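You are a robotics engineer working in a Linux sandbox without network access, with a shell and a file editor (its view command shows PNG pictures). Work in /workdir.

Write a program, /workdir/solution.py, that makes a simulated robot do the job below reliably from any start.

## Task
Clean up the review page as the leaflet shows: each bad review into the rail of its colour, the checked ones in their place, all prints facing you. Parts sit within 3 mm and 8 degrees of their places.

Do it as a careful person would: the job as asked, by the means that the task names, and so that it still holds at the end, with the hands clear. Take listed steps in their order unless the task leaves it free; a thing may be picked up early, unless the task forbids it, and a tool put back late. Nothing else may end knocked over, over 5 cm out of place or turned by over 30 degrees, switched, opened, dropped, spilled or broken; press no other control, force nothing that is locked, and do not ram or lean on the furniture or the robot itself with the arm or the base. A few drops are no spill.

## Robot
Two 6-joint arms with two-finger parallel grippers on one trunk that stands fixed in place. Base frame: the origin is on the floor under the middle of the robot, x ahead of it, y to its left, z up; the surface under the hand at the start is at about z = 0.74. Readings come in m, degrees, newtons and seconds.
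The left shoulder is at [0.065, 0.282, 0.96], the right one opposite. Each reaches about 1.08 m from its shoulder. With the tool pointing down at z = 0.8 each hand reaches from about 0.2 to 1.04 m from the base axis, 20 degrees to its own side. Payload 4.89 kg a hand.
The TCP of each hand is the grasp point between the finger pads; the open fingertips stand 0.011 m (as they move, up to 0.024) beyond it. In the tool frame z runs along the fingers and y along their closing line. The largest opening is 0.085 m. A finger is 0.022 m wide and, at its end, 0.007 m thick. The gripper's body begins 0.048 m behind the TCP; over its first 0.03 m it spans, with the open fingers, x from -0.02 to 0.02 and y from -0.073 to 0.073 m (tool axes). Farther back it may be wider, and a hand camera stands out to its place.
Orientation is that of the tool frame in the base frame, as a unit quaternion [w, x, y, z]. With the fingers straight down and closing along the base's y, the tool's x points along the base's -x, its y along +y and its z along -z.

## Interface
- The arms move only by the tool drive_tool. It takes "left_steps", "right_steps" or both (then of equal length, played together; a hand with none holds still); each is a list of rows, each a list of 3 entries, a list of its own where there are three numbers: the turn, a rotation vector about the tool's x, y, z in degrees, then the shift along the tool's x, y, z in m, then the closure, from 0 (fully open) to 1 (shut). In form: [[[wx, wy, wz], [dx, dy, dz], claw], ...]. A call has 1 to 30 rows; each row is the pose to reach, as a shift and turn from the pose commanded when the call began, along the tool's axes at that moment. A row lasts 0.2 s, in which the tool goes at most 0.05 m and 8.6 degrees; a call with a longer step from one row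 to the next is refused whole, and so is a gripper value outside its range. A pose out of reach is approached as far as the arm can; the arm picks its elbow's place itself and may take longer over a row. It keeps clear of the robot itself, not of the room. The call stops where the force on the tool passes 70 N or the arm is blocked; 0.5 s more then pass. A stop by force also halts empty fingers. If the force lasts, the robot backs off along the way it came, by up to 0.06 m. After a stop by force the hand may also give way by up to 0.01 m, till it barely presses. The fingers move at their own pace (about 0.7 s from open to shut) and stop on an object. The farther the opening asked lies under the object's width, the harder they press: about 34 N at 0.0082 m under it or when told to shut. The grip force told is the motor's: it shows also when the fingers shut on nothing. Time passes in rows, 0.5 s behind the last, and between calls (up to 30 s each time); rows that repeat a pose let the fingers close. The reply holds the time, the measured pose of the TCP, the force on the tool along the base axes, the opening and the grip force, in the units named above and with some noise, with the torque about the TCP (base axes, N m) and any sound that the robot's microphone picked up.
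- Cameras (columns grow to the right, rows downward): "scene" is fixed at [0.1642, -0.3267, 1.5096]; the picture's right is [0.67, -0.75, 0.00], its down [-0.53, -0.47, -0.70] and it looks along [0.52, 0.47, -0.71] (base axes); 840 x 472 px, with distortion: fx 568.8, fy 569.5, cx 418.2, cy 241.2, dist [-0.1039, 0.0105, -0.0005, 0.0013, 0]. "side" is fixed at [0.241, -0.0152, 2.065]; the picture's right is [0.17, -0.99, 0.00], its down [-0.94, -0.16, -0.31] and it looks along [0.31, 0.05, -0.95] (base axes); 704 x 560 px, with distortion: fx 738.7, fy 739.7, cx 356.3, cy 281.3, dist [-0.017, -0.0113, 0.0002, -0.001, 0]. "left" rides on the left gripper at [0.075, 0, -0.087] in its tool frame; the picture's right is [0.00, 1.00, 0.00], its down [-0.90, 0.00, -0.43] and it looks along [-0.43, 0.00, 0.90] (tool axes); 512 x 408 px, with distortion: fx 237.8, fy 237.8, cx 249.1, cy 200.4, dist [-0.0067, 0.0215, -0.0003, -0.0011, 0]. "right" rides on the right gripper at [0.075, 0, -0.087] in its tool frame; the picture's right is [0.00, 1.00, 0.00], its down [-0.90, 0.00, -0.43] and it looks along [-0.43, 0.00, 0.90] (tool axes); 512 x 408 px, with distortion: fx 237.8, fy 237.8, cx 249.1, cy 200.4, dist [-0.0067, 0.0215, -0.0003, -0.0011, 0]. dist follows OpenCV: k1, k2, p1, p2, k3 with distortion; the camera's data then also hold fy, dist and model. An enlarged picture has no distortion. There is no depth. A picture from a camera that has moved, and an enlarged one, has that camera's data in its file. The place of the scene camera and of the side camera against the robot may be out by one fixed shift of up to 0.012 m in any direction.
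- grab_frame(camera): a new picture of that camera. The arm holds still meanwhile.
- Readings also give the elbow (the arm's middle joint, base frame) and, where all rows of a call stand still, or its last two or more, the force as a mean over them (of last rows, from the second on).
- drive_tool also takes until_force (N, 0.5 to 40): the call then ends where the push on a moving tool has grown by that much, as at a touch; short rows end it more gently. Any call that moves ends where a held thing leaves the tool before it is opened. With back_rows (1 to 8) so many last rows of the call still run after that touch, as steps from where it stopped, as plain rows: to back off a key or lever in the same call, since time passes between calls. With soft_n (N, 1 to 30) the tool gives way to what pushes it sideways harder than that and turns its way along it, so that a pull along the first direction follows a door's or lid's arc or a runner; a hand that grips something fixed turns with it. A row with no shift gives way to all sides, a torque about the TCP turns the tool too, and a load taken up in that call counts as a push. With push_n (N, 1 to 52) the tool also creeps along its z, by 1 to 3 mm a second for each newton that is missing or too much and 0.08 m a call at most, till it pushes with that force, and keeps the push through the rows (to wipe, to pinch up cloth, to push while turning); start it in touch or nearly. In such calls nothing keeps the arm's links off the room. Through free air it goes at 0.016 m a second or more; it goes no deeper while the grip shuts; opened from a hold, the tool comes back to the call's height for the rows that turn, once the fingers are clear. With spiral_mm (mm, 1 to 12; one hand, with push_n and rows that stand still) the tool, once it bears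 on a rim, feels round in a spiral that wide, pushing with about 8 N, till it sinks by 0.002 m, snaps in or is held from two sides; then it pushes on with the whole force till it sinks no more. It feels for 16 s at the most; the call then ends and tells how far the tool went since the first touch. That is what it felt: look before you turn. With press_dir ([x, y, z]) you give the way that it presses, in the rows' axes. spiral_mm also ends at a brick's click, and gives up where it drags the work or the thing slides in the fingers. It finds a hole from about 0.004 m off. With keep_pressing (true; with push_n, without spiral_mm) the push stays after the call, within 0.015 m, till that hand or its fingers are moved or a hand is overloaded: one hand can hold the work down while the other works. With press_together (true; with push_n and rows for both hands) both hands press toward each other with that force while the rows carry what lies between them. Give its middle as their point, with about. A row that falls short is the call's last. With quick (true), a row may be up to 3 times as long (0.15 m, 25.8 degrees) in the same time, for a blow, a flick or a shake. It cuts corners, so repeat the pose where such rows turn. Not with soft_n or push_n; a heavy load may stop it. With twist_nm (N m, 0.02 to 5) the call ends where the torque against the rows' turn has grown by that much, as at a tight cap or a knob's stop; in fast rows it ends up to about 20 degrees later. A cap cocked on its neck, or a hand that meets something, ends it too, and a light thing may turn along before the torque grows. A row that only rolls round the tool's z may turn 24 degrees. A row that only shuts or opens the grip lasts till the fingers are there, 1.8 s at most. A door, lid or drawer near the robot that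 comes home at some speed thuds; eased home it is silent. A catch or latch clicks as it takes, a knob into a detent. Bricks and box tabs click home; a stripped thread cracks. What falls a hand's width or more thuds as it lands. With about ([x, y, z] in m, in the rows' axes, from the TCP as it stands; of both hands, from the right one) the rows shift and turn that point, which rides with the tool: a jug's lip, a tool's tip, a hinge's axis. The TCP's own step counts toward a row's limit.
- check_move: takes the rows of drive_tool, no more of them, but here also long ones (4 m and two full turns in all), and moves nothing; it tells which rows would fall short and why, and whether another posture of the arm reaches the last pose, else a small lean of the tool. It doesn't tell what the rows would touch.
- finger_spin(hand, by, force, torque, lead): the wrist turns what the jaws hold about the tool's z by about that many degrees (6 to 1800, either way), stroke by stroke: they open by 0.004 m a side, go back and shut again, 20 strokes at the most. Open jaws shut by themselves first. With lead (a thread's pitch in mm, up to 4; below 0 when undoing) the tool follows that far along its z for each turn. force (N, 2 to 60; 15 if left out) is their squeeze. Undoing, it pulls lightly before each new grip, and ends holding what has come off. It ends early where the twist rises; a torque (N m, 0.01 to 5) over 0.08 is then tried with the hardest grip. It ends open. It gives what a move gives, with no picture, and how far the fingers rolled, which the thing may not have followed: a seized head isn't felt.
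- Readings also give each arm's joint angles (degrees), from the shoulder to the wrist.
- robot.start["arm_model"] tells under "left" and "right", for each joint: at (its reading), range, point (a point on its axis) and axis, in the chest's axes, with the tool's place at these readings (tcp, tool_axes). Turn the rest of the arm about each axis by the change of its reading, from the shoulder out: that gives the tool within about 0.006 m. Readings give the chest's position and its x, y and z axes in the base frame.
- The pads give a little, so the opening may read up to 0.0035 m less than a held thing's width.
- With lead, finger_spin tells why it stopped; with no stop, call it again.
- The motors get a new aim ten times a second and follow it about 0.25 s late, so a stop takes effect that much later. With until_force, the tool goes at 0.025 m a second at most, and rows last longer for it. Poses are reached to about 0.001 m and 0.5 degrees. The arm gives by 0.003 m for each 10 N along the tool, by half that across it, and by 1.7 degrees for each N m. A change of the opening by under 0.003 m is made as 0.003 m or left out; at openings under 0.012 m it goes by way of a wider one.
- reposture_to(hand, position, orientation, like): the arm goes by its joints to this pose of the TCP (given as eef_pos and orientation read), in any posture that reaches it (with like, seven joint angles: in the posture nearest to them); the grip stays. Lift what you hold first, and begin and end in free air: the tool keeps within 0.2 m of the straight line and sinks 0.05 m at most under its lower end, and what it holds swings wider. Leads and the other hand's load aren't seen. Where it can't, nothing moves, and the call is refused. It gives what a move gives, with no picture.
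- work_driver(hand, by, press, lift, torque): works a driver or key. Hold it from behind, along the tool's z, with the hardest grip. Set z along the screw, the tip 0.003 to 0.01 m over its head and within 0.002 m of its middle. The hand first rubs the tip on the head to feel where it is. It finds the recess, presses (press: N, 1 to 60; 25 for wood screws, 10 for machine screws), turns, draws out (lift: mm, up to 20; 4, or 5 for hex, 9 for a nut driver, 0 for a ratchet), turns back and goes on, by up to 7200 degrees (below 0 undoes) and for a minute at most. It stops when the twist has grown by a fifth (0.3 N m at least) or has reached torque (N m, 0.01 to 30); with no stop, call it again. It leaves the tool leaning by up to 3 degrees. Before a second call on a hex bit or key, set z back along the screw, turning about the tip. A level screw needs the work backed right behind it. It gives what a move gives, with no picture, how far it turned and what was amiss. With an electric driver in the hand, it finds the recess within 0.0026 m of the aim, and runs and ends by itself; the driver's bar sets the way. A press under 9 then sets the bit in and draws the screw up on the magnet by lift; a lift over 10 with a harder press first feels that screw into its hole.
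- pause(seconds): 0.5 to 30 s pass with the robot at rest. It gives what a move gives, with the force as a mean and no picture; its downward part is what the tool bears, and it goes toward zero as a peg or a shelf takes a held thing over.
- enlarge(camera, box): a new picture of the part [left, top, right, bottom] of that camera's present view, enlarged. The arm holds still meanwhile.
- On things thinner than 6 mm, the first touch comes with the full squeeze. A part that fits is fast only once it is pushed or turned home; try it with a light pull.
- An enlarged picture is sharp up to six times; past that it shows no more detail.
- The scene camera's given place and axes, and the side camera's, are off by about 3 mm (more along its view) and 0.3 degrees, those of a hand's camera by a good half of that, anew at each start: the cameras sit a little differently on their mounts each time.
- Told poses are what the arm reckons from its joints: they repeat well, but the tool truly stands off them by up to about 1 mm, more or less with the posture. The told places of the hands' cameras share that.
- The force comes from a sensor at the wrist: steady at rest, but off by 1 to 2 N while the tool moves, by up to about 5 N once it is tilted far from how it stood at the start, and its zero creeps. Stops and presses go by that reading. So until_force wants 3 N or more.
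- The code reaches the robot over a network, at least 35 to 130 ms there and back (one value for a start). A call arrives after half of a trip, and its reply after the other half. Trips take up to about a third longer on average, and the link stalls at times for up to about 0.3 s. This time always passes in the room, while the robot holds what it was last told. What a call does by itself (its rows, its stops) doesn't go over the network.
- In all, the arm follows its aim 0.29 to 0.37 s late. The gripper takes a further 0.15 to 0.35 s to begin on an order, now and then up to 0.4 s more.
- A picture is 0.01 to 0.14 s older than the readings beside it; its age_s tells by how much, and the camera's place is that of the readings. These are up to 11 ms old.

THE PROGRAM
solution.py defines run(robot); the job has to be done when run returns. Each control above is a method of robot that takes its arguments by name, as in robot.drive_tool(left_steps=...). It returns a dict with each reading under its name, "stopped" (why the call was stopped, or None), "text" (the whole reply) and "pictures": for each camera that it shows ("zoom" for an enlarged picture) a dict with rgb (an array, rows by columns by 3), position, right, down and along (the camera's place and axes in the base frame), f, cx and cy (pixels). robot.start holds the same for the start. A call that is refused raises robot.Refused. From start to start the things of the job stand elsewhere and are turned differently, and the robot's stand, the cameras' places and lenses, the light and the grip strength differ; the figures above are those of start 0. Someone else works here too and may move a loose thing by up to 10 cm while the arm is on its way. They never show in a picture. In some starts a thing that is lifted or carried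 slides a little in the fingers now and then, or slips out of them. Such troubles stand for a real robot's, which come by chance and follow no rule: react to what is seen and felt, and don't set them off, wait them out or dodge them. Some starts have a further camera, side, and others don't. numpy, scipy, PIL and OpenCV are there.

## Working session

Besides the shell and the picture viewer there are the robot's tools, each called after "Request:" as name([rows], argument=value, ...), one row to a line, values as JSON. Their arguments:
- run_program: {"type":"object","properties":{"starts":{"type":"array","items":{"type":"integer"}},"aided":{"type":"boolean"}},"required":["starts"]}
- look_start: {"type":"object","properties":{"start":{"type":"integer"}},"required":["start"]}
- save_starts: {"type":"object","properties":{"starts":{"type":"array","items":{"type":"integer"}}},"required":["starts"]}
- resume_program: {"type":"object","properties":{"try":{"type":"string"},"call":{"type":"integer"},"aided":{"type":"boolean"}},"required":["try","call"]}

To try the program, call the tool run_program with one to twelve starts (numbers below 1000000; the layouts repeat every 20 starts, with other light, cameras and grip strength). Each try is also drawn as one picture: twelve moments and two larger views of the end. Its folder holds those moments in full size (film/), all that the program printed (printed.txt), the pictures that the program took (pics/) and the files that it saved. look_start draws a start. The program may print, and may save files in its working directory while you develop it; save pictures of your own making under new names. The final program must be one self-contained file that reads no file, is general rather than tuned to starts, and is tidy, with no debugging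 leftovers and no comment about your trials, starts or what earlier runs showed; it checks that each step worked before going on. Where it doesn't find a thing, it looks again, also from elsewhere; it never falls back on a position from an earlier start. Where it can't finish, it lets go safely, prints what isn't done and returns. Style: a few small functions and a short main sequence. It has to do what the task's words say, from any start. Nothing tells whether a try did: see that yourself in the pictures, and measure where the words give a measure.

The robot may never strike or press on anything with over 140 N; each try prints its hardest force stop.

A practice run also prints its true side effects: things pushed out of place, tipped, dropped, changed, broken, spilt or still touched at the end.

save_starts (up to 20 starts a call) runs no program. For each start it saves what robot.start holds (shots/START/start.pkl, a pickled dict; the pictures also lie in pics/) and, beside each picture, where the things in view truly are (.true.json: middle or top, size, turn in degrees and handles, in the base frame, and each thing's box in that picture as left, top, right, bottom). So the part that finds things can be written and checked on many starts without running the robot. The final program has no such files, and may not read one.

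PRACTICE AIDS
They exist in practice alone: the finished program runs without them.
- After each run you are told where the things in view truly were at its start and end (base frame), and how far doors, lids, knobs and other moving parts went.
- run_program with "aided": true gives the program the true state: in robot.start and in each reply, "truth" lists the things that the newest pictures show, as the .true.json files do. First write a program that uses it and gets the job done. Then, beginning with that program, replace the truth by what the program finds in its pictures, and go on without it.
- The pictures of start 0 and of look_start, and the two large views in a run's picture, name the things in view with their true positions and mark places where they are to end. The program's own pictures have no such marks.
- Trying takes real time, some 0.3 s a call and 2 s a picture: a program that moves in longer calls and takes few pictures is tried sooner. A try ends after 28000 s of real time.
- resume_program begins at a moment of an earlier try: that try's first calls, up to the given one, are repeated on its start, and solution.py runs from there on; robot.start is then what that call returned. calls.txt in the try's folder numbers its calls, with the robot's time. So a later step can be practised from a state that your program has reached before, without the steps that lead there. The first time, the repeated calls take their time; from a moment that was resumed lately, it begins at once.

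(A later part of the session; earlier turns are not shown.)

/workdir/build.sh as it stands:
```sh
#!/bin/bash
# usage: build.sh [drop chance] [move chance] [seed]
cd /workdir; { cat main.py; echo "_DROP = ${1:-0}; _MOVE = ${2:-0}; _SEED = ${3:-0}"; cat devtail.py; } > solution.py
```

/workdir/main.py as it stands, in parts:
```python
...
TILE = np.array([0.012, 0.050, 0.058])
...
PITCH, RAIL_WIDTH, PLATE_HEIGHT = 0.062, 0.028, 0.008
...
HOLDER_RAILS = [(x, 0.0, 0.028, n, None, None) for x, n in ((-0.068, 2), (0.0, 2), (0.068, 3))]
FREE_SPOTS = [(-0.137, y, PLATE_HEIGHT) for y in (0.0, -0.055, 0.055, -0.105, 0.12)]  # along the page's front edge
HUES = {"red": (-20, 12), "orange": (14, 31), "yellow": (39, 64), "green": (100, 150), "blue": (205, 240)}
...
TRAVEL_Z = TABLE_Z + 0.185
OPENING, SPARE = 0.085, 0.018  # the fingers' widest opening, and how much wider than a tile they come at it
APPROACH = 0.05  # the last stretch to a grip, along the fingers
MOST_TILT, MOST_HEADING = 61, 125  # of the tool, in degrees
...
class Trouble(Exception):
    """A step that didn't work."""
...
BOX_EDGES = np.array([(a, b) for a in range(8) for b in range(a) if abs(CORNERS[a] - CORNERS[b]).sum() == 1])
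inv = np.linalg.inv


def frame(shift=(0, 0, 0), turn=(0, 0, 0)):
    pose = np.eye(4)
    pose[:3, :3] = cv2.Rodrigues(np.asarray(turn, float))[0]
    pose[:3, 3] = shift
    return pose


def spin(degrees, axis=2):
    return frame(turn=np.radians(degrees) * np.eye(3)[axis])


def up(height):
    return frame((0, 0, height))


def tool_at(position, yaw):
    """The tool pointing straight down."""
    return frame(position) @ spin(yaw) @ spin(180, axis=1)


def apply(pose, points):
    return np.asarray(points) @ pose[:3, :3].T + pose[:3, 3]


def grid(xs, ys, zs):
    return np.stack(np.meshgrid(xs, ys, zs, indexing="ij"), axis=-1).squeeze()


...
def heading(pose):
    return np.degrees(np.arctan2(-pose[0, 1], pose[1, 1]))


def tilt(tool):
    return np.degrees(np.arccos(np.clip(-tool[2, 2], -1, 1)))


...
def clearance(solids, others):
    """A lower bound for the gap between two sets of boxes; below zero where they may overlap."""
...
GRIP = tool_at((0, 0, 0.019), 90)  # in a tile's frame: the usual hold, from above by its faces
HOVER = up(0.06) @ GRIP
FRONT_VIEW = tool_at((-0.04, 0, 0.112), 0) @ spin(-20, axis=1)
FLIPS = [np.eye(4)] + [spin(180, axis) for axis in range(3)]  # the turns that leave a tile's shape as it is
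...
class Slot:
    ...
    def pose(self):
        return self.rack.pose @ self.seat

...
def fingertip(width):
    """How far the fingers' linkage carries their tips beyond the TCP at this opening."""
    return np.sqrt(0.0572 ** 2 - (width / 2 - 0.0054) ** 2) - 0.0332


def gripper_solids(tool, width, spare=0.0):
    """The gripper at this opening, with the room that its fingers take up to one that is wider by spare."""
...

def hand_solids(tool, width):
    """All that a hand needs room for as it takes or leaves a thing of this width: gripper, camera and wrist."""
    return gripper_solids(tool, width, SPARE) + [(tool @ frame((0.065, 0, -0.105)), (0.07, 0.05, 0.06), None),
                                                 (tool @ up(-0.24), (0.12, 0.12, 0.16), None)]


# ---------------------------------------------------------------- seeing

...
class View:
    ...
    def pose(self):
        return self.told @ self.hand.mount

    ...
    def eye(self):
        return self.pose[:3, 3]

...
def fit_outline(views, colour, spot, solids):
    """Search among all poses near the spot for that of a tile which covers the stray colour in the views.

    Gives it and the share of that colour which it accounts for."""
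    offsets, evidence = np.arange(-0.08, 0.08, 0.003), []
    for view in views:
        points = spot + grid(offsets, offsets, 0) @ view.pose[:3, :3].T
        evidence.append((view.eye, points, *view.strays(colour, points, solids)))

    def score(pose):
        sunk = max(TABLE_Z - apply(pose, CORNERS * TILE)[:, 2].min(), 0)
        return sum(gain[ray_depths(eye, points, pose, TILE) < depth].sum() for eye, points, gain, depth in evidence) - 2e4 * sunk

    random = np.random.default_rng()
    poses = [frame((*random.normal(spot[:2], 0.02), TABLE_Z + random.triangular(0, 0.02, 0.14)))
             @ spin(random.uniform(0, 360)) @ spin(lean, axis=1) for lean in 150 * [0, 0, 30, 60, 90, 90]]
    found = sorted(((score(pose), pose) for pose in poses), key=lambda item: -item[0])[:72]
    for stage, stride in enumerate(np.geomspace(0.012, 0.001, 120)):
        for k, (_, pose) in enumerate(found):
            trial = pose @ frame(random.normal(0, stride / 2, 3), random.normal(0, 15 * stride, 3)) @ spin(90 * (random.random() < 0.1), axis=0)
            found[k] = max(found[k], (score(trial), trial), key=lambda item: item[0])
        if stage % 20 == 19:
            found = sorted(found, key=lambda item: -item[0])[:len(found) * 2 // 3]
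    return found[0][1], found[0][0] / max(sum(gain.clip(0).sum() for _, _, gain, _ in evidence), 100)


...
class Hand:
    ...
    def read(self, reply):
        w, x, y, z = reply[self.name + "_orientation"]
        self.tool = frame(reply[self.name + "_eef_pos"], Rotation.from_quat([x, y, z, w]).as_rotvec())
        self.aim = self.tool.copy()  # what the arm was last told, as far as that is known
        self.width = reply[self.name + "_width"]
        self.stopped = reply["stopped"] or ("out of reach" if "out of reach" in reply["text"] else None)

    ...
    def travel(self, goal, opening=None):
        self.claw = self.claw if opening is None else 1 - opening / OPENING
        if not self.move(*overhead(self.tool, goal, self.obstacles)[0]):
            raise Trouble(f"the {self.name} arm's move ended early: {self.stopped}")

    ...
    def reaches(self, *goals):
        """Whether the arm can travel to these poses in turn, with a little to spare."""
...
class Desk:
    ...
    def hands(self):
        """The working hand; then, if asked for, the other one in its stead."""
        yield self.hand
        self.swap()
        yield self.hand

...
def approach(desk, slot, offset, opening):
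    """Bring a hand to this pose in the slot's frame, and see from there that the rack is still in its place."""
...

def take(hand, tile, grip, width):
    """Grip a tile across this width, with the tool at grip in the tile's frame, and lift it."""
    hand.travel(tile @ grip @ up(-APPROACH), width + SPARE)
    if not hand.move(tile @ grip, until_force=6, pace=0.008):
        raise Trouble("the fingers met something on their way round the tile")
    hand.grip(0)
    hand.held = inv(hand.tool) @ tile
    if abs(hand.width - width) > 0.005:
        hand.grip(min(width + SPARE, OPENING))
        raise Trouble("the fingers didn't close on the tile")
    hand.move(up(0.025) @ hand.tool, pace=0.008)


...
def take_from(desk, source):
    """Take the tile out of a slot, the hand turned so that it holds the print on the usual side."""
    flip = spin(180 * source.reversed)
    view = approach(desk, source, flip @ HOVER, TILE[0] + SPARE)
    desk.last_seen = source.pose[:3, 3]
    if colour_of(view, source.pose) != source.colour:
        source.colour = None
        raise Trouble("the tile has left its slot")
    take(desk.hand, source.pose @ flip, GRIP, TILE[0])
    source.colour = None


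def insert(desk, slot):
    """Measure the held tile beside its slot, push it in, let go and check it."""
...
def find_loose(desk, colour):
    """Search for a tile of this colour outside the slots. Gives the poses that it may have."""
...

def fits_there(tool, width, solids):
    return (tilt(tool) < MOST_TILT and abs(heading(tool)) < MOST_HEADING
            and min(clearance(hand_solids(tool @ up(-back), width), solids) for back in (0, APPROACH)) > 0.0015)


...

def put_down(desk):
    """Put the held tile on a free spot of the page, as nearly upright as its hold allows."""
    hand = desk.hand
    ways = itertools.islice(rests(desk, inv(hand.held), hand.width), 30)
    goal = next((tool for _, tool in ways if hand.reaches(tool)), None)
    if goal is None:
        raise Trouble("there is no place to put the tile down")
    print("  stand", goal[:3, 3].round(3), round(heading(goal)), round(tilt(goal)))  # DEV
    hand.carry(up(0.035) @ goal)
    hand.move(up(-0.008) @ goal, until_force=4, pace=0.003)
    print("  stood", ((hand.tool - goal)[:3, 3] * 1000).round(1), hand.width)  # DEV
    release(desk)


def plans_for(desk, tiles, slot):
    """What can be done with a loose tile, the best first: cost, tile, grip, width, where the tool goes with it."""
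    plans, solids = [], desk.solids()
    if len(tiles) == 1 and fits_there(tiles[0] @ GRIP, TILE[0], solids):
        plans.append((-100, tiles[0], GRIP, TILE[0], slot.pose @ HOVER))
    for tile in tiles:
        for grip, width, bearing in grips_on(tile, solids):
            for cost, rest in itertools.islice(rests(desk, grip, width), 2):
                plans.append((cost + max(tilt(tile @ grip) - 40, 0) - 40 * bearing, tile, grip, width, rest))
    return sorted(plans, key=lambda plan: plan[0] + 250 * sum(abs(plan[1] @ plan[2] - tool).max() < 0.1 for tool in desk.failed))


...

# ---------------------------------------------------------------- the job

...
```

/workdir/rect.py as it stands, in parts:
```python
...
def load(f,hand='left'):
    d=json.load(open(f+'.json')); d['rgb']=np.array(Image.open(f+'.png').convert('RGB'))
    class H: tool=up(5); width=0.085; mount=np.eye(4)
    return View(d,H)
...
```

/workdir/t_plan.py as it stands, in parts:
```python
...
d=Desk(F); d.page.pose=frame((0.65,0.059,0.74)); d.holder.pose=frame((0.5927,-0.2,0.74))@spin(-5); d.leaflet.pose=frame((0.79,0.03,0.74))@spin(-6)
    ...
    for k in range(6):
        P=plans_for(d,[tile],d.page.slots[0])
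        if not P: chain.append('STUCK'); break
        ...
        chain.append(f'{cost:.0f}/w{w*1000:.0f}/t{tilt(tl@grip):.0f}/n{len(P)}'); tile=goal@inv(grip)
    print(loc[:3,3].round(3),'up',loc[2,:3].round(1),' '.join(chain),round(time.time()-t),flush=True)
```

```bash
cd /workdir && cat > /tmp/edit2.py <<'E'
s=open('main.py').read()
def rep(a,b,n=1):
    global s
    assert s.count(a)==n,(a,s.count(a)); s=s.replace(a,b)
def between(a,b,new):
    global s
    i=s.index(a); j=s.index(b,i); s=s[:i]+new+s[j:]
rep('FREE_SPOTS = [(-0.137, y, PLATE_HEIGHT) for y in (0.0, -0.055, 0.055, -0.105, 0.12)]  # along the page\'s front edge',
    'FREE_SPOTS = [(-0.137, 0.0), (-0.137, -0.06), (-0.137, 0.06), (-0.135, 0.115), (-0.115, 0.135)]  # on the page')
rep('OPENING, SPARE = 0.085, 0.018','OPENING, SPARE = 0.085, 0.012')
rep('''inv = np.linalg.inv
''','''inv = np.linalg.inv
random = np.random.default_rng(0)
''')
rep('''    random = np.random.default_rng()
''','')
rep('''HOVER = up(0.06) @ GRIP
''','''EDGE_GRIP = tool_at((0, 0, 0.028), 0)  # from above by its side edges
HOVER = up(0.06) @ GRIP
''')
between('def hand_solids(','# ---------------------------------------------------------------- seeing','''def hand_solids(tool, width, spare=SPARE):
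    """All that a hand needs room for as it takes or leaves a thing of this width: gripper, camera and wrist."""
    return gripper_solids(tool, width, spare) + [(tool @ frame((0.065, 0, -0.105)), (0.07, 0.05, 0.06), None),
                                                 (tool @ up(-0.24), (0.12, 0.12, 0.16), None)]


''')
rep('''def take(hand, tile, grip, width):
    """Grip a tile across this width, with the tool at grip in the tile's frame, and lift it."""
    hand.travel(tile @ grip @ up(-APPROACH), width + SPARE)
''','''def take(hand, tile, grip=GRIP, width=TILE[0], spare=SPARE):
    """Grip a tile across this width, with the tool at grip in the tile's frame, and lift it."""
    hand.travel(tile @ grip @ up(-APPROACH), width + spare)
''')
rep('''    if abs(hand.width - width) > 0.005:
        hand.grip(min(width + SPARE, OPENING))
''','''    if not -0.005 < hand.width - width < spare - 0.005:
        hand.grip(width + spare)
''')
rep('take(desk.hand, source.pose @ flip, GRIP, TILE[0])','take(desk.hand, source.pose @ flip)')
rep('approach(desk, source, flip @ HOVER, TILE[0] + SPARE)','approach(desk, source, flip @ HOVER, TILE[0] + SPARE)')
between('def fits_there(','def put_down(','''def in_range(tool):
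    return tilt(tool) < MOST_TILT and abs(heading(tool)) < MOST_HEADING


def fits_there(tool, solids, width, spare=SPARE):
    return in_range(tool) and all(clearance(hand_solids(tool @ up(-back), width, spare), solids) > 0.0015 for back in (0, APPROACH))


def deepest_hold(tile, squared, way, axis, solids):
    """The deepest grip along this way that has room, if the jaws bear well enough there to square the tile up."""
    width = TILE[axis]
    faces = np.moveaxis(grid(*[(-half, half) if k == axis else np.arange(0.001 - half, half, 0.002)
                               for k, half in enumerate(TILE / 2)]), axis, 0).reshape(2, -1, 3)
    for depth in np.arange(0.004, 0.05, 0.002):
        grip = way @ up(-depth)
        x, y, z = np.moveaxis(apply(inv(squared @ grip) @ tile, faces), -1, 0)
        between = (abs(x) < 0.011) & (z < fingertip(width))
        bearing = between.sum(axis=1).min() * 0.002 ** 2
        if bearing < (0.0002 if axis == 0 else 0.00005):
            return None
        spare = 2 * abs(y[between]).max() - width + SPARE
        if width + spare < OPENING and fits_there(squared @ grip, solids, width, spare):
            return bearing, (squared, grip, width, spare)


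def holds_on(tile, solids, skew):
    """Ways to grip a tile where it lies, the jaws askew by up to so many degrees: area that bears, what take needs."""
    for axis, across in enumerate((spin(90), np.eye(4), spin(90, axis=0))):
        for angle, roll, _ in itertools.product(range(0, 360, 15), (0, 180), range(1 + skew // 2)):
            squared = tile @ frame(turn=np.radians(skew) * random.uniform(-1, 1, 3))
            way = across @ spin(angle, axis=1) @ spin(roll) @ frame((skew * random.uniform(-0.0005, 0.0005), 0, 0))
            hold = in_range(squared @ way) and deepest_hold(tile, squared, way, axis, solids)
            if hold:
                yield hold


def rests(desk):
    """Poses for a tile on the free spots from which it can be taken and turned further upright: cost, pose."""
    found, solids = [], desk.solids()
    for axis, quarters in ((0, 0), (0, 1), (0, -1), (0, 2), (0, -2), (1, 1), (1, -1)):
        side = spin(90 * quarters, axis)
        next_grip = spin(45 * np.sign(quarters) - 90 * quarters, axis) @ (GRIP, EDGE_GRIP)[axis]
        for yaw, spot in itertools.product(range(-150, 181, 30), FREE_SPOTS):
            tile = desk.page.pose @ frame((*spot, PLATE_HEIGHT + abs(side[2, :3]) @ TILE / 2)) @ spin(yaw) @ side
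            if any(fits_there(tile @ next_grip @ spin(roll), solids, TILE[axis]) for roll in (0, 180 * bool(quarters))):
                unseen = axis == 0 and abs(yaw) > 90  # its print would face away
                found.append((100 * abs(quarters) + 250 * axis + 60 * unseen + 10 * tile[0, 0] * -1 + 20 * abs(spot[1]), tile))
    return found


def ways_down(places, solids, grip, width):
    """The ways to put a tile so held on one of the places, those that leave least to do first: cost, pose of the tool."""
    ways = sorted(((cost + max(tilt(tile @ grip) - 40, 0), tile @ grip) for cost, tile in places), key=lambda way: way[0])
    return (way for way in ways if fits_there(way[1], solids, width))


''')
rep('10 * tile[0, 0] * -1 + 20','20')
rep('60 * unseen + 20 * abs(spot[1])','60 * unseen + abs(yaw) / 30 + 20 * abs(spot[1])')
rep('itertools.islice(rests(desk, inv(hand.held), hand.width), 30)','itertools.islice(ways_down(rests(desk), desk.solids(), inv(hand.held), hand.width), 30)')
between('def plans_for(','# ---------------------------------------------------------------- the job','''def plans_for(desk, tiles, slot, skew):
    """The best things to do with a loose tile: cost, what take needs, where the tool goes with the tile."""
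    plans, places, solids = [], rests(desk), desk.solids()
    if len(tiles) == 1 and fits_there(tiles[0] @ GRIP, solids, TILE[0]):
        plans.append((-100, (tiles[0], GRIP), slot.pose @ HOVER))
    for bearing, (tile, grip, width, spare) in (hold for tile in tiles for hold in holds_on(tile, solids, skew)):
        for cost, tool in itertools.islice(ways_down(places, solids, grip, width), 2):
            plans.append((cost + max(tilt(tile @ grip) - 40, 0) - 5e4 * bearing, (tile, grip, width, spare), tool))
    untried = [plan for plan in plans if all(abs(plan[1][0] @ plan[1][1] - tool).max() > 0.1 for tool in desk.failed)]
    return sorted(untried or plans, key=lambda plan: plan[0])[:40]


def recover(desk, slot):
    """Bring a loose tile into its slot, or else put it down so that it is easier to take."""
    tiles = find_loose(desk, slot.due)
    if len(tiles) == 1 and abs(tiles[0] - slot.pose)[:3, 3].max() < 0.002 and abs(tiles[0] - slot.pose).max() < 0.07:
        slot.colour, slot.reversed = slot.due, False
        return
    for skew in (0, 12, 28):
        plans = plans_for(desk, tiles, slot, skew)
        print("  plans", skew, len(plans))  # DEV
        for hand in desk.hands() if plans else ():
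            for cost, hold, goal in plans:
                if hand.reaches(hold[0] @ hold[1], goal):
                    print("  turn", round(cost), hold[2:], round(heading(hold[0] @ hold[1])), round(tilt(hold[0] @ hold[1])), hold[1][:3, 3].round(3))  # DEV
                    desk.failed.append(hold[0] @ hold[1])
                    take(hand, *hold)
                    desk.failed.clear()
                    return insert(desk, slot) if hold[1] is GRIP else put_down(desk)
    raise Trouble("the loose tile can't be gripped where it lies")


''')
open('main.py','w').write(s)
s=open('t_plan.py').read()
between('        P=plans_for','    print(loc','''        for skew in (0,12,28):
            P=plans_for(d,[tile],d.page.slots[0],skew)
            if P: break
        if not P: chain.append('STUCK'); break
        cost,hold,goal=P[0]; tl,grip=hold[:2]
        if grip is GRIP: chain.append('in'); break
        chain.append(f'{cost:.0f}/w{hold[2]*1000:.0f}/t{tilt(tl@grip):.0f}/n{len(P)}'+(f'/s{skew}' if skew else '')); tile=goal@inv(grip)
''')
open('t_plan.py','w').write(s)
E
python3 /tmp/edit2.py; (timeout 550 python3 t_plan.py 1 22 > /tmp/a1.txt & timeout 550 python3 t_plan.py 2 22 > /tmp/a2.txt; wait); cat /tmp/a1.txt /tmp/a2.txt
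```

```text
[-0.043 -0.002  0.05 ] up [-0.6  0.7 -0.5] 119/w58/t23/n4/s28 -45/w12/t45/n22 in 6
[ 0.043 -0.053  0.014] up [ 1. -0. -0.] 344/w58/t0/n4 6/w50/t45/n20 in 1
[ 0.087 -0.165  0.006] up [-1. -0. -0.] 346/w58/t0/n8 5/w50/t45/n25 in 1
[-0.049  0.127  0.027] up [-0.9  0.  -0.5] 353/w50/t7/n2/s12 7/w50/t45/n12 in 2
[-0.134 -0.152  0.014] up [ 1.  0. -0.] 170/w58/t45/n14 -46/w12/t45/n32 in 1
[-0.035 -0.03   0.055] up [-0.9  0.  -0.4] 351/w58/t20/n8/s12 7/w50/t45/n22 in 2
[ 0.065 -0.147  0.012] up [-1.  -0.   0.2] 351/w50/t12/n4 7/w50/t45/n10 in 1
[0.108 0.304 0.006] up [-1. -0. -0.] 106/w58/t45/n14 -45/w12/t45/n32 in 1
[-0.064  0.138  0.014] up [ 1. -0.  0.] STUCK 3
[-0.162  0.341  0.012] up [ 1.   0.2 -0. ] 22/w50/t33/n26 in 1
[-0.105 -0.367  0.011] up [-1.   0.  -0.2] 12/w50/t55/n18 in 1
[ 0.053 -0.002  0.024] up [-0.9 -0.4  0. ] 348/w50/t29/n1 5/w50/t45/n25 in 1
[-0.006  0.311  0.064] up [-1.  -0.2  0.2] -3/w50/t32/n4 in 1
[0.094 0.009 0.006] up [ 1. -0.  0.] 344/w58/t15/n2 69/w50/t45/n15 in 2
[-0.1   -0.306  0.026] up [-0.9 -0.5 -0. ] 93/w58/t9/n10/s12 -46/w12/t45/n39 in 3
[-0.154 -0.016  0.013] up [-1.  -0.2  0.1] 2/w50/t42/n30 in 1
[-0.053  0.13   0.014] up [1. 0. 0.] STUCK 3
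[-0.189  0.258  0.006] up [-1.  0. -0.] 105/w58/t45/n12 -38/w12/t45/n40 in 1
[-0.158  0.149  0.014] up [-1. -0.  0.] 110/w58/t48/n8 -46/w12/t45/n26 in 1
[-0.189  0.243  0.006] up [ 1. -0. -0.] 170/w58/t45/n16 -45/w12/t45/n24 in 1
[-0.027 -0.012  0.033] up [-0.  1. -0.] 85/w58/t15/n2 -38/w12/t45/n40 in 1
[-0.134  0.13   0.014] up [-1.  0. -0.] 208/w50/t45/n14 57/w12/t45/n30 -46/w12/t45/n40 in 2
[-0.088  0.284  0.037] up [-0. -0. -1.] 99/w12/t60/n16 -38/w12/t45/n40 in 2
[-0.155 -0.228  0.029] up [0. 0. 1.] -24/w50/t0/n8 in 1
[-0.009  0.164  0.064] up [ 1.  -0.2  0.2] 77/w50/t25/n15/s12 in 2
[ 0.061 -0.309  0.006] up [ 1. -0.  0.] 344/w58/t0/n6 9/w50/t45/n15 in 2
[ 0.065 -0.135  0.013] up [ 1.   0.  -0.2] 118/w58/t32/n9 -38/w12/t45/n40 in 1
[0.104 0.058 0.006] up [ 1.  0. -0.] 341/w50/t0/n9 6/w50/t45/n10 in 2
[-0.038  0.066  0.028] up [-0.8  0.6  0. ] 90/w58/t10/n3 -46/w12/t45/n37 in 1
[-0.012  0.194  0.032] up [-0.6 -0.8  0. ] 91/w58/t6/n6/s12 -45/w12/t45/n30 in 3
[-0.172  0.029  0.011] up [ 1.   0.  -0.2] 76/w50/t39/n30 in 1
[0.057 0.097 0.015] up [ 1.   0.  -0.2] 348/w50/t27/n1 6/w50/t45/n25 in 1
[-0.039  0.221  0.052] up [ 1. -0. -0.] 17/w50/t30/n4 in 1
[-0.153 -0.015  0.014] up [ 1. -0. -0.] 69/w50/t45/n14 in 1
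[-0.017 -0.265  0.033] up [-0. -1.  0.] 90/w58/t0/n4 -45/w12/t45/n26 in 1
[-0.1   -0.278  0.034] up [ 0.3  1.  -0. ] 95/w58/t1/n2 -38/w12/t45/n38 in 1
[-0.046  0.354  0.013] up [-1.  -0.  -0.2] 10/w50/t55/n12 in 1
[-0.026 -0.234  0.034] up [-1.  0.  0.] 208/w50/t45/n5 57/w12/t45/n26 -45/w12/t45/n40 in 2
[-0.131 -0.001  0.037] up [ 0.4 -0.   0.9] -54/w12/t37/n20 in 1
[-0.04  -0.021  0.028] up [ 0.8  0.6 -0. ] 91/w58/t8/n2 -46/w12/t45/n32 in 1
[-0.036 -0.012  0.033] up [ 0. -1. -0.] 94/w58/t11/n4/s28 -45/w12/t45/n24 in 6
[-0.081  0.175  0.033] up [-0.  1. -0.] -20/w12/t45/n14 in 1
[-0.044 -0.087  0.031] up [-0.8  0.6  0.2] 94/w58/t27/n10 -46/w12/t45/n26 in 2
[0.083 0.033 0.025] up [0. 1. 0.] 58/w12/t30/n28 -46/w12/t45/n14 in 2
```

```bash
cd /workdir && ./build.sh 0.22 0 1 && python3 -c "import solution"
```

```text
(no output)
```

Request:
run_program(starts=[101,104,107,112,116,119], aided=true)

```text
start 101: the program ran to its end; ended at 226 s after 191 calls; force stops 0; side effects: rb red2 is still touched; picture: runs/015_start101/film.png
truly, at the start (base frame, m): fake review tile middle [0.575, 0.171, 0.789], turned -90.0 degrees; spam tile middle [0.575, 0.109, 0.789], turned -90.0 degrees; complaint tile middle [0.575, 0.047, 0.789], turned -90.0 degrees; spam tile middle [0.65, 0.202, 0.811], turned -90.0 degrees; complaint tile middle [0.65, 0.14, 0.811], turned -90.0 degrees; fake review tile middle [0.65, 0.078, 0.811], turned -90.0 degrees; spam tile middle [0.65, 0.016, 0.811], turned -90.0 degrees; five-star tile middle [0.524, -0.115, 0.781], turned -92.0 degrees; four-star tile middle [0.522, -0.177, 0.781], turned -92.0 degrees; four-star tile middle [0.592, -0.117, 0.781], turned 88.0 degrees; five-star tile middle [0.59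, -0.179, 0.781], turned -92.0 degrees; five-star tile middle [0.661, -0.088, 0.781], turned -92.0 degrees; four-star tile middle [0.659, -0.15, 0.781], turned -92.0 degrees; five-star tile middle [0.657, -0.212, 0.781], turned 88.0 degrees; tile holder middle [0.591, -0.148, 0.754], turned -92.0 degrees; face plate middle [0.563, -0.585, 0.764], turned -90.0 degrees
truly, at the end (base frame, m): fake review tile middle [0.575, 0.171, 0.789], turned -90.0 degrees; spam tile middle [0.575, 0.109, 0.789], turned -90.0 degrees; complaint tile middle [0.575, 0.047, 0.789], turned -90.0 degrees; spam tile middle [0.673, 0.41, 0.815], turned -90.0 degrees; complaint tile middle [0.65, 0.14, 0.811], turned -90.0 degrees; fake review tile middle [0.65, 0.078, 0.811], turned -90.0 degrees; spam tile middle [0.61, 0.121, 0.917], turned -90.0 degrees; five-star tile middle [0.524, -0.115, 0.781], turned -92.0 degrees; four-star tile middle [0.522, -0.177, 0.781], turned -92.0 degrees; four-star tile middle [0.592, -0.117, 0.781], turned 88.0 degrees; five-star tile middle [0.59, -0.179, 0.781], turned -92.0 degrees; five-star tile middle [0.661, -0.088, 0.781], turned -92.0 degrees; four-star tile middle [0.659, -0.15, 0.781], turned -92.0 degrees; five-star tile middle [0.657, -0.212, 0.781], turned 88.0 degrees; leaflet middle [0.884, 0.071, 0.873], turned -97.0 degrees; tile holder middle [0.591, -0.148, 0.754], turned -92.0 degrees
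troubles 56 staged 2 pushes 1 cpu 31 | Given up: there is no place to put the tile down | Not done: places for tiles in red, red, orange, orange, blue, blue, green, green, green, green, yell

start 104: the program ran to its end; ended at 58 s after 30 calls; force stops 0; side effects: none; picture: runs/015_start104/film.png
truly, at the start (base frame, m): fake review tile middle [0.675, 0.221, 0.789], turned -90.0 degrees; spam tile middle [0.675, 0.159, 0.789], turned -90.0 degrees; complaint tile middle [0.675, 0.097, 0.789], turned -90.0 degrees; spam tile middle [0.75, 0.252, 0.811], turned -90.0 degrees; complaint tile middle [0.75, 0.19, 0.811], turned -90.0 degrees; fake review tile middle [0.75, 0.128, 0.811], turned -90.0 degrees; spam tile middle [0.75, 0.066, 0.811], turned -90.0 degrees; five-star tile middle [0.666, -0.066, 0.781], turned -95.0 degrees; four-star tile middle [0.661, -0.128, 0.781], turned -95.0 degrees; four-star tile middle [0.734, -0.072, 0.781], turned 85.0 degrees; five-star tile middle [0.729, -0.134, 0.781], turned -95.0 degrees; five-star tile middle [0.805, -0.047, 0.781], turned -95.0 degrees; four-star tile middle [0.799, -0.109, 0.781], turned -95.0 degrees; five-star tile middle [0.794, -0.171, 0.781], turned 85.0 degrees; tile holder middle [0.732, -0.103, 0.754], turned -95.0 degrees
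truly, at the end (base frame, m): fake review tile middle [0.675, 0.221, 0.789], turned -90.0 degrees; spam tile middle [0.675, 0.159, 0.789], turned -90.0 degrees; complaint tile middle [0.675, 0.097, 0.789], turned -90.0 degrees; spam tile middle [0.75, 0.252, 0.811], turned -90.0 degrees; complaint tile middle [0.75, 0.19, 0.811], turned -90.0 degrees; fake review tile middle [0.75, 0.128, 0.811], turned -90.0 degrees; spam tile middle [0.75, 0.066, 0.811], turned -90.0 degrees; five-star tile middle [0.666, -0.066, 0.781], turned -95.0 degrees; four-star tile middle [0.661, -0.128, 0.781], turned -95.0 degrees; four-star tile middle [0.734, -0.072, 0.781], turned 85.0 degrees; five-star tile middle [0.729, -0.134, 0.781], turned -95.0 degrees; five-star tile middle [0.805, -0.047, 0.781], turned -95.0 degrees; four-star tile middle [0.799, -0.109, 0.781], turned -95.0 degrees; five-star tile middle [0.794, -0.171, 0.781], turned 85.0 degrees; caddy middle [0.62, 0.72, 0.757], turned -90.0 degrees; tile holder middle [0.732, -0.103, 0.754], turned -95.0 degrees
troubles 0 staged 0 pushes 0 cpu 12 | Given up: the holder can't be found | Not done: places for tiles in red, red, red, orange, orange, blue, blue, green, green, green, green,

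start 107: the program ran to its end; ended at 642 s after 506 calls; force stops 0; side effects: none; picture: runs/015_start107/film.png
truly, at the start (base frame, m): fake review tile middle [0.675, 0.121, 0.789], turned -90.0 degrees; spam tile middle [0.675, 0.059, 0.789], turned -90.0 degrees; complaint tile middle [0.675, -0.003, 0.789], turned -90.0 degrees; spam tile middle [0.75, 0.152, 0.811], turned -90.0 degrees; complaint tile middle [0.75, 0.09, 0.811], turned -90.0 degrees; fake review tile middle [0.75, 0.028, 0.811], turned -90.0 degrees; spam tile middle [0.75, -0.034, 0.811], turned -90.0 degrees; five-star tile middle [0.634, -0.176, 0.781], turned -92.0 degrees; four-star tile middle [0.632, -0.238, 0.781], turned -92.0 degrees; four-star tile middle [0.702, -0.177, 0.781], turned 88.0 degrees; five-star tile middle [0.7, -0.239, 0.781], turned -92.0 degrees; five-star tile middle [0.77, -0.148, 0.781], turned -92.0 degrees; four-star tile middle [0.769, -0.21, 0.781], turned -92.0 degrees; five-star tile middle [0.767, -0.272, 0.781], turned 88.0 degrees; tile holder middle [0.701, -0.208, 0.754], turned -92.0 degrees; dusting brush middle [0.805, 0.555, 0.797], turned -90.0 degrees
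truly, at the end (base frame, m): fake review tile middle [0.705, 0.267, 0.799], turned -90.0 degrees; spam tile middle [0.773, 0.236, 0.815], turned -90.0 degrees; complaint tile middle [0.637, 0.267, 0.783], turned -90.0 degrees; spam tile middle [0.773, 0.36, 0.815], turned -91.0 degrees; complaint tile middle [0.637, 0.329, 0.783], turned -90.0 degrees; fake review tile middle [0.705, 0.329, 0.799], turned -90.0 degrees; spam tile middle [0.773, 0.298, 0.815], turned -90.0 degrees; five-star tile middle [0.75, 0.152, 0.811], turned -90.0 degrees; four-star tile middle [0.675, 0.121, 0.789], turned -90.0 degrees; four-star tile middle [0.675, 0.059, 0.789], turned -91.0 degrees; five-star tile middle [0.75, 0.09, 0.811], turned -90.0 degrees; five-star tile middle [0.75, 0.028, 0.811], turned -90.0 degrees; four-star tile middle [0.675, -0.003, 0.789], turned -90.0 degrees; five-star tile middle [0.75, -0.034, 0.811], turned -90.0 degrees; caddy middle [0.62, 0.62, 0.757], turned -90.0 degrees; face plate middle [0.663, -0.635, 0.764], turned -90.0 degrees
troubles 4 staged 8 pushes 12 cpu 31 | Done: all tiles sit in their places.

start 112: the program ran to its end; ended at 1178 s after 840 calls; force stops 0; side effects: none; picture: runs/015_start112/film.png
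truly, at the start (base frame, m): fake review tile middle [0.575, 0.171, 0.789], turned -90.0 degrees; spam tile middle [0.575, 0.109, 0.789], turned -90.0 degrees; complaint tile middle [0.575, 0.047, 0.789], turned -90.0 degrees; spam tile middle [0.65, 0.202, 0.811], turned -90.0 degrees; complaint tile middle [0.65, 0.14, 0.811], turned -90.0 degrees; fake review tile middle [0.65, 0.078, 0.811], turned -90.0 degrees; spam tile middle [0.65, 0.016, 0.811], turned -90.0 degrees; five-star tile middle [0.511, -0.122, 0.781], turned -92.0 degrees; four-star tile middle [0.509, -0.184, 0.781], turned -92.0 degrees; four-star tile middle [0.579, -0.125, 0.781], turned 88.0 degrees; five-star tile middle [0.577, -0.187, 0.781], turned -92.0 degrees; five-star tile middle [0.649, -0.096, 0.781], turned -92.0 degrees; four-star tile middle [0.646, -0.158, 0.781], turned -92.0 degrees; five-star tile middle [0.643, -0.22, 0.781], turned 88.0 degrees; tile holder middle [0.578, -0.156, 0.754], turned -92.0 degrees; leaflet middle [0.849, 0.223, 0.873], turned -84.0 degrees
truly, at the end (base frame, m): fake review tile middle [0.605, 0.317, 0.799], turned -90.0 degrees; spam tile middle [0.673, 0.286, 0.815], turned -90.0 degrees; complaint tile middle [0.537, 0.317, 0.783], turned -90.0 degrees; spam tile middle [0.673, 0.41, 0.815], turned -90.0 degrees; complaint tile middle [0.537, 0.379, 0.783], turned -90.0 degrees; fake review tile middle [0.605, 0.379, 0.799], turned -90.0 degrees; spam tile middle [0.673, 0.348, 0.815], turned -90.0 degrees; five-star tile middle [0.65, 0.202, 0.811], turned -90.0 degrees; four-star tile middle [0.575, 0.171, 0.789], turned -90.0 degrees; four-star tile middle [0.575, 0.109, 0.789], turned -90.0 degrees; five-star tile middle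 [0.65, 0.14, 0.811], turned -90.0 degrees; five-star tile middle [0.65, 0.078, 0.811], turned -90.0 degrees; four-star tile middle [0.575, 0.047, 0.789], turned -90.0 degrees; five-star tile middle [0.65, 0.016, 0.811], turned -90.0 degrees; face plate middle [0.563, -0.585, 0.764], turned -90.0 degrees; caddy middle [0.52, 0.67, 0.757], turned -90.0 degrees
troubles 7 staged 14 pushes 15 cpu 69 | Done: all tiles sit in their places.

start 116: the program ran to its end; ended at 1890 s after 1567 calls; force stops 0; side effects: none; picture: runs/015_start116/film.png
truly, at the start (base frame, m): fake review tile middle [0.525, 0.121, 0.789], turned -90.0 degrees; spam tile middle [0.525, 0.059, 0.789], turned -90.0 degrees; complaint tile middle [0.525, -0.003, 0.789], turned -90.0 degrees; spam tile middle [0.6, 0.152, 0.811], turned -90.0 degrees; complaint tile middle [0.6, 0.09, 0.811], turned -90.0 degrees; fake review tile middle [0.6, 0.028, 0.811], turned -90.0 degrees; spam tile middle [0.6, -0.034, 0.811], turned -90.0 degrees; five-star tile middle [0.51, -0.165, 0.781], turned -96.0 degrees; four-star tile middle [0.503, -0.226, 0.781], turned -96.0 degrees; four-star tile middle [0.578, -0.172, 0.781], turned 84.0 degrees; five-star tile middle [0.571, -0.234, 0.781], turned -96.0 degrees; five-star tile middle [0.649, -0.149, 0.781], turned -96.0 degrees; four-star tile middle [0.642, -0.211, 0.781], turned -96.0 degrees; five-star tile middle [0.635, -0.272, 0.781], turned 84.0 degrees; tile holder middle [0.574, -0.203, 0.754], turned -96.0 degrees; leaflet middle [0.846, 0.133, 0.873], turned -85.0 degrees
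truly, at the end (base frame, m): fake review tile middle [0.555, 0.267, 0.799], turned -90.0 degrees; spam tile middle [0.623, 0.236, 0.815], turned -90.0 degrees; complaint tile middle [0.487, 0.267, 0.783], turned -90.0 degrees; spam tile middle [0.623, 0.36, 0.815], turned -90.0 degrees; complaint tile middle [0.487, 0.329, 0.783], turned -90.0 degrees; fake review tile middle [0.555, 0.329, 0.799], turned -90.0 degrees; spam tile middle [0.623, 0.298, 0.815], turned -90.0 degrees; five-star tile middle [0.6, 0.152, 0.811], turned -90.0 degrees; four-star tile middle [0.525, 0.121, 0.789], turned -90.0 degrees; four-star tile middle [0.143, -0.096, 0.071], turned -108.0 degrees; five-star tile middle [0.6, 0.09, 0.811], turned -90.0 degrees; five-star tile middle [0.6, 0.028, 0.811], turned -90.0 degrees; four-star tile middle [0.525, 0.059, 0.789], turned -90.0 degrees; five-star tile middle [0.6, -0.034, 0.811], turned -90.0 degrees; dusting brush middle [0.655, 0.555, 0.797], turned -90.0 degrees; face plate middle [0.513, -0.635, 0.764], turned -90.0 degrees
troubles 17 staged 10 pushes 14 cpu 130 | Not done: places for tiles in yellow

start 119: the program ran to its end; ended at 1534 s after 1072 calls; force stops 0; side effects: none; picture: runs/015_start119/film.png
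truly, at the start (base frame, m): fake review tile middle [0.575, 0.121, 0.789], turned -90.0 degrees; spam tile middle [0.575, 0.059, 0.789], turned -90.0 degrees; complaint tile middle [0.575, -0.003, 0.789], turned -90.0 degrees; spam tile middle [0.65, 0.152, 0.811], turned -90.0 degrees; complaint tile middle [0.65, 0.09, 0.811], turned -90.0 degrees; fake review tile middle [0.65, 0.028, 0.811], turned -90.0 degrees; spam tile middle [0.65, -0.034, 0.811], turned -90.0 degrees; five-star tile middle [0.527, -0.164, 0.781], turned -95.0 degrees; four-star tile middle [0.522, -0.226, 0.781], turned -95.0 degrees; four-star tile middle [0.595, -0.17, 0.781], turned 85.0 degrees; five-star tile middle [0.589, -0.231, 0.781], turned -95.0 degrees; five-star tile middle [0.665, -0.145, 0.781], turned -95.0 degrees; four-star tile middle [0.66, -0.206, 0.781], turned -95.0 degrees; five-star tile middle [0.654, -0.268, 0.781], turned 85.0 degrees; tile holder middle [0.592, -0.201, 0.754], turned -95.0 degrees; dusting brush middle [0.705, 0.555, 0.797], turned -90.0 degrees
truly, at the end (base frame, m): fake review tile middle [0.605, 0.267, 0.799], turned -90.0 degrees; spam tile middle [0.673, 0.236, 0.815], turned -90.0 degrees; complaint tile middle [0.537, 0.267, 0.783], turned -90.0 degrees; spam tile middle [0.673, 0.36, 0.815], turned -90.0 degrees; complaint tile middle [0.537, 0.329, 0.783], turned -89.0 degrees; fake review tile middle [0.605, 0.329, 0.799], turned -90.0 degrees; spam tile middle [0.673, 0.298, 0.815], turned -90.0 degrees; five-star tile middle [0.65, 0.152, 0.811], turned -90.0 degrees; four-star tile middle [0.575, 0.121, 0.789], turned -90.0 degrees; four-star tile middle [0.575, 0.059, 0.789], turned -90.0 degrees; five-star tile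 middle [0.65, 0.09, 0.811], turned -90.0 degrees; five-star tile middle [0.65, 0.028, 0.811], turned -90.0 degrees; four-star tile middle [0.575, -0.003, 0.789], turned -90.0 degrees; five-star tile middle [0.65, -0.034, 0.811], turned -90.0 degrees; caddy middle [0.52, 0.62, 0.757], turned -90.0 degrees; face plate middle [0.563, -0.635, 0.764], turned -90.0 degrees
troubles 8 staged 10 pushes 16 cpu 90 | Done: all tiles sit in their places.
```

```bash
cd /workdir && grep -v "pic " runs/015_start104/out.txt | cut -c1-200; echo; grep -v "pic " runs/015_start101/out.txt | grep -v -E "relocate|^read" | head -40 | cut -c1-260; python3 - <<'E'
import pickle,collections,re
L=pickle.load(open('runs/015_start101/log.pkl','rb')); k=0
for i,(n,kw,r) in enumerate(L):
    if n=='check_move' and 'fall short' in r['text']:
        k+=1
        if k<5:
            rows=next(iter(kw.values())); h=next(iter(kw))[:-6]
            last=next(L[j][2] for j in range(i,-1,-1) if 'left_width' in L[j][2])
            print(i,h,len(rows),last[h+'_eef_pos'],last[h+'_width'],r['text'][:300])
print(k)
E
```

```text
find page [0.7511 0.1582 0.74  ] 0.4 [0.49 0.2  0.19 0.15 0.17 0.16 0.33 0.15]
calibrate left [0.7494 0.1587 0.7393] [-1.72  0.47 -0.74 -6.47 -0.51 -1.34 -2.94  0.7   4.45  2.7 ] 0.88
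calibrate right [0.7505 0.1573 0.7386] [ 1.06 -1.34 -0.65  0.43  1.99 -2.16 -2.96  2.23  2.91  1.04] 0.79
leaflet [0.975 0.115] -6.1 0.82
find holder [ 0.7308 -0.1047  0.74  ] -4.8 [0.39 0.4  0.4  0.14 0.4  0.19 0.13 0.15]
find holder [ 0.731  -0.1039  0.74  ] -5.1 [0.41 0.41 0.44 0.14 0.11 0.42 0.14 0.2 ]
find holder [ 0.7304 -0.1053  0.74  ] -4.8 [0.44 0.44 0.34 0.43 0.28 0.13 0.15 0.11]
find holder [ 0.7311 -0.1026  0.74  ] -4.8 [0.38 0.38 0.18 0.23 0.14 0.24 0.37 0.14]
Given up: the holder can't be found
Not done: places for tiles in red, red, red, orange, orange, blue, blue, green, green, green, green, yellow, yellow, yellow

find page [0.6515 0.1071 0.74  ] 0.0 [0.57 0.18 0.16 0.14 0.16 0.14 0.14 0.4 ]
calibrate left [0.6513 0.1081 0.74  ] [-0.19  0.99 -0.05  0.27  2.15 -0.07 -1.72 -0.37 -1.83 -0.57] 0.88
calibrate right [0.6504 0.1087 0.7396] [-0.88  0.63 -0.38  1.97  1.18 -1.85 -2.75  0.81 -1.44 -0.88] 0.88
leaflet [0.886 0.062] -7.4 0.47
find holder [ 0.5913 -0.1485  0.74  ] -1.8 [0.64 0.65 0.65 0.63 0.15 0.36 0.23 0.42]
move red left page [0.    0.093] False
  held [ 0.  -0.5  1.5] 1.0 [-0.2 -0.2  1.1] [-0.6  0.1 -0.1] 0.94
  over [-0.45  0.11 19.41]
  pushed [-0.05  0.46  1.21]
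  misfit [-0.8  0.1  1.1] [ 0.2 -0.3 -0.1] [0.92 0.88 0.43 0.36]
move red left page [ 0.    -0.093] False
   ## call 113 staged drop
Trouble: the left arm's move ended early: staged drop
  strays red [(229)]
  loose red [0.611 0.123 0.765] [0.6095 0.1196 0.7692] [[-0.59, 0.01, -0.81], [0.0, 1.0, 0.01], [0.81, 0.0, -0.59]] 0.9 0.78 [-0.3  0.8 -1.4] [-1.4 -3.7  1.2]
  contrasts [0.1  0.05  nan  nan]
  plans 0 6
  turn 52 ((0.05), (0.012000000000000056)) 0 9 [0.006 0.    0.006]
Trouble: there is no place to put the tile down
Trouble: there is no place to put the tile down
Trouble: there is no place to put the tile down
Trouble: there is no place to put the tile down
Trouble: there is no place to put the tile down
Trouble: there is no place to put the tile down
Trouble: there is no place to put the tile down
Trouble: there is no place to put the tile down
Trouble: there is no place to put the tile down
Trouble: there is no place to put the tile down
Trouble: there is no place to put the tile down
Trouble: there is no place to put the tile down
Trouble: there is no place to put the tile down
Trouble: there is no place to put the tile down
Trouble: there is no place to put the tile down
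Trouble: there is no place to put the tile down
Trouble: there is no place to put the tile down
Trouble: there is no place to put the tile down
Trouble: there is no place to put the tile down
Trouble: there is no place to put the tile down
Trouble: there is no place to put the tile down
Trouble: there is no place to put the tile down
0
```

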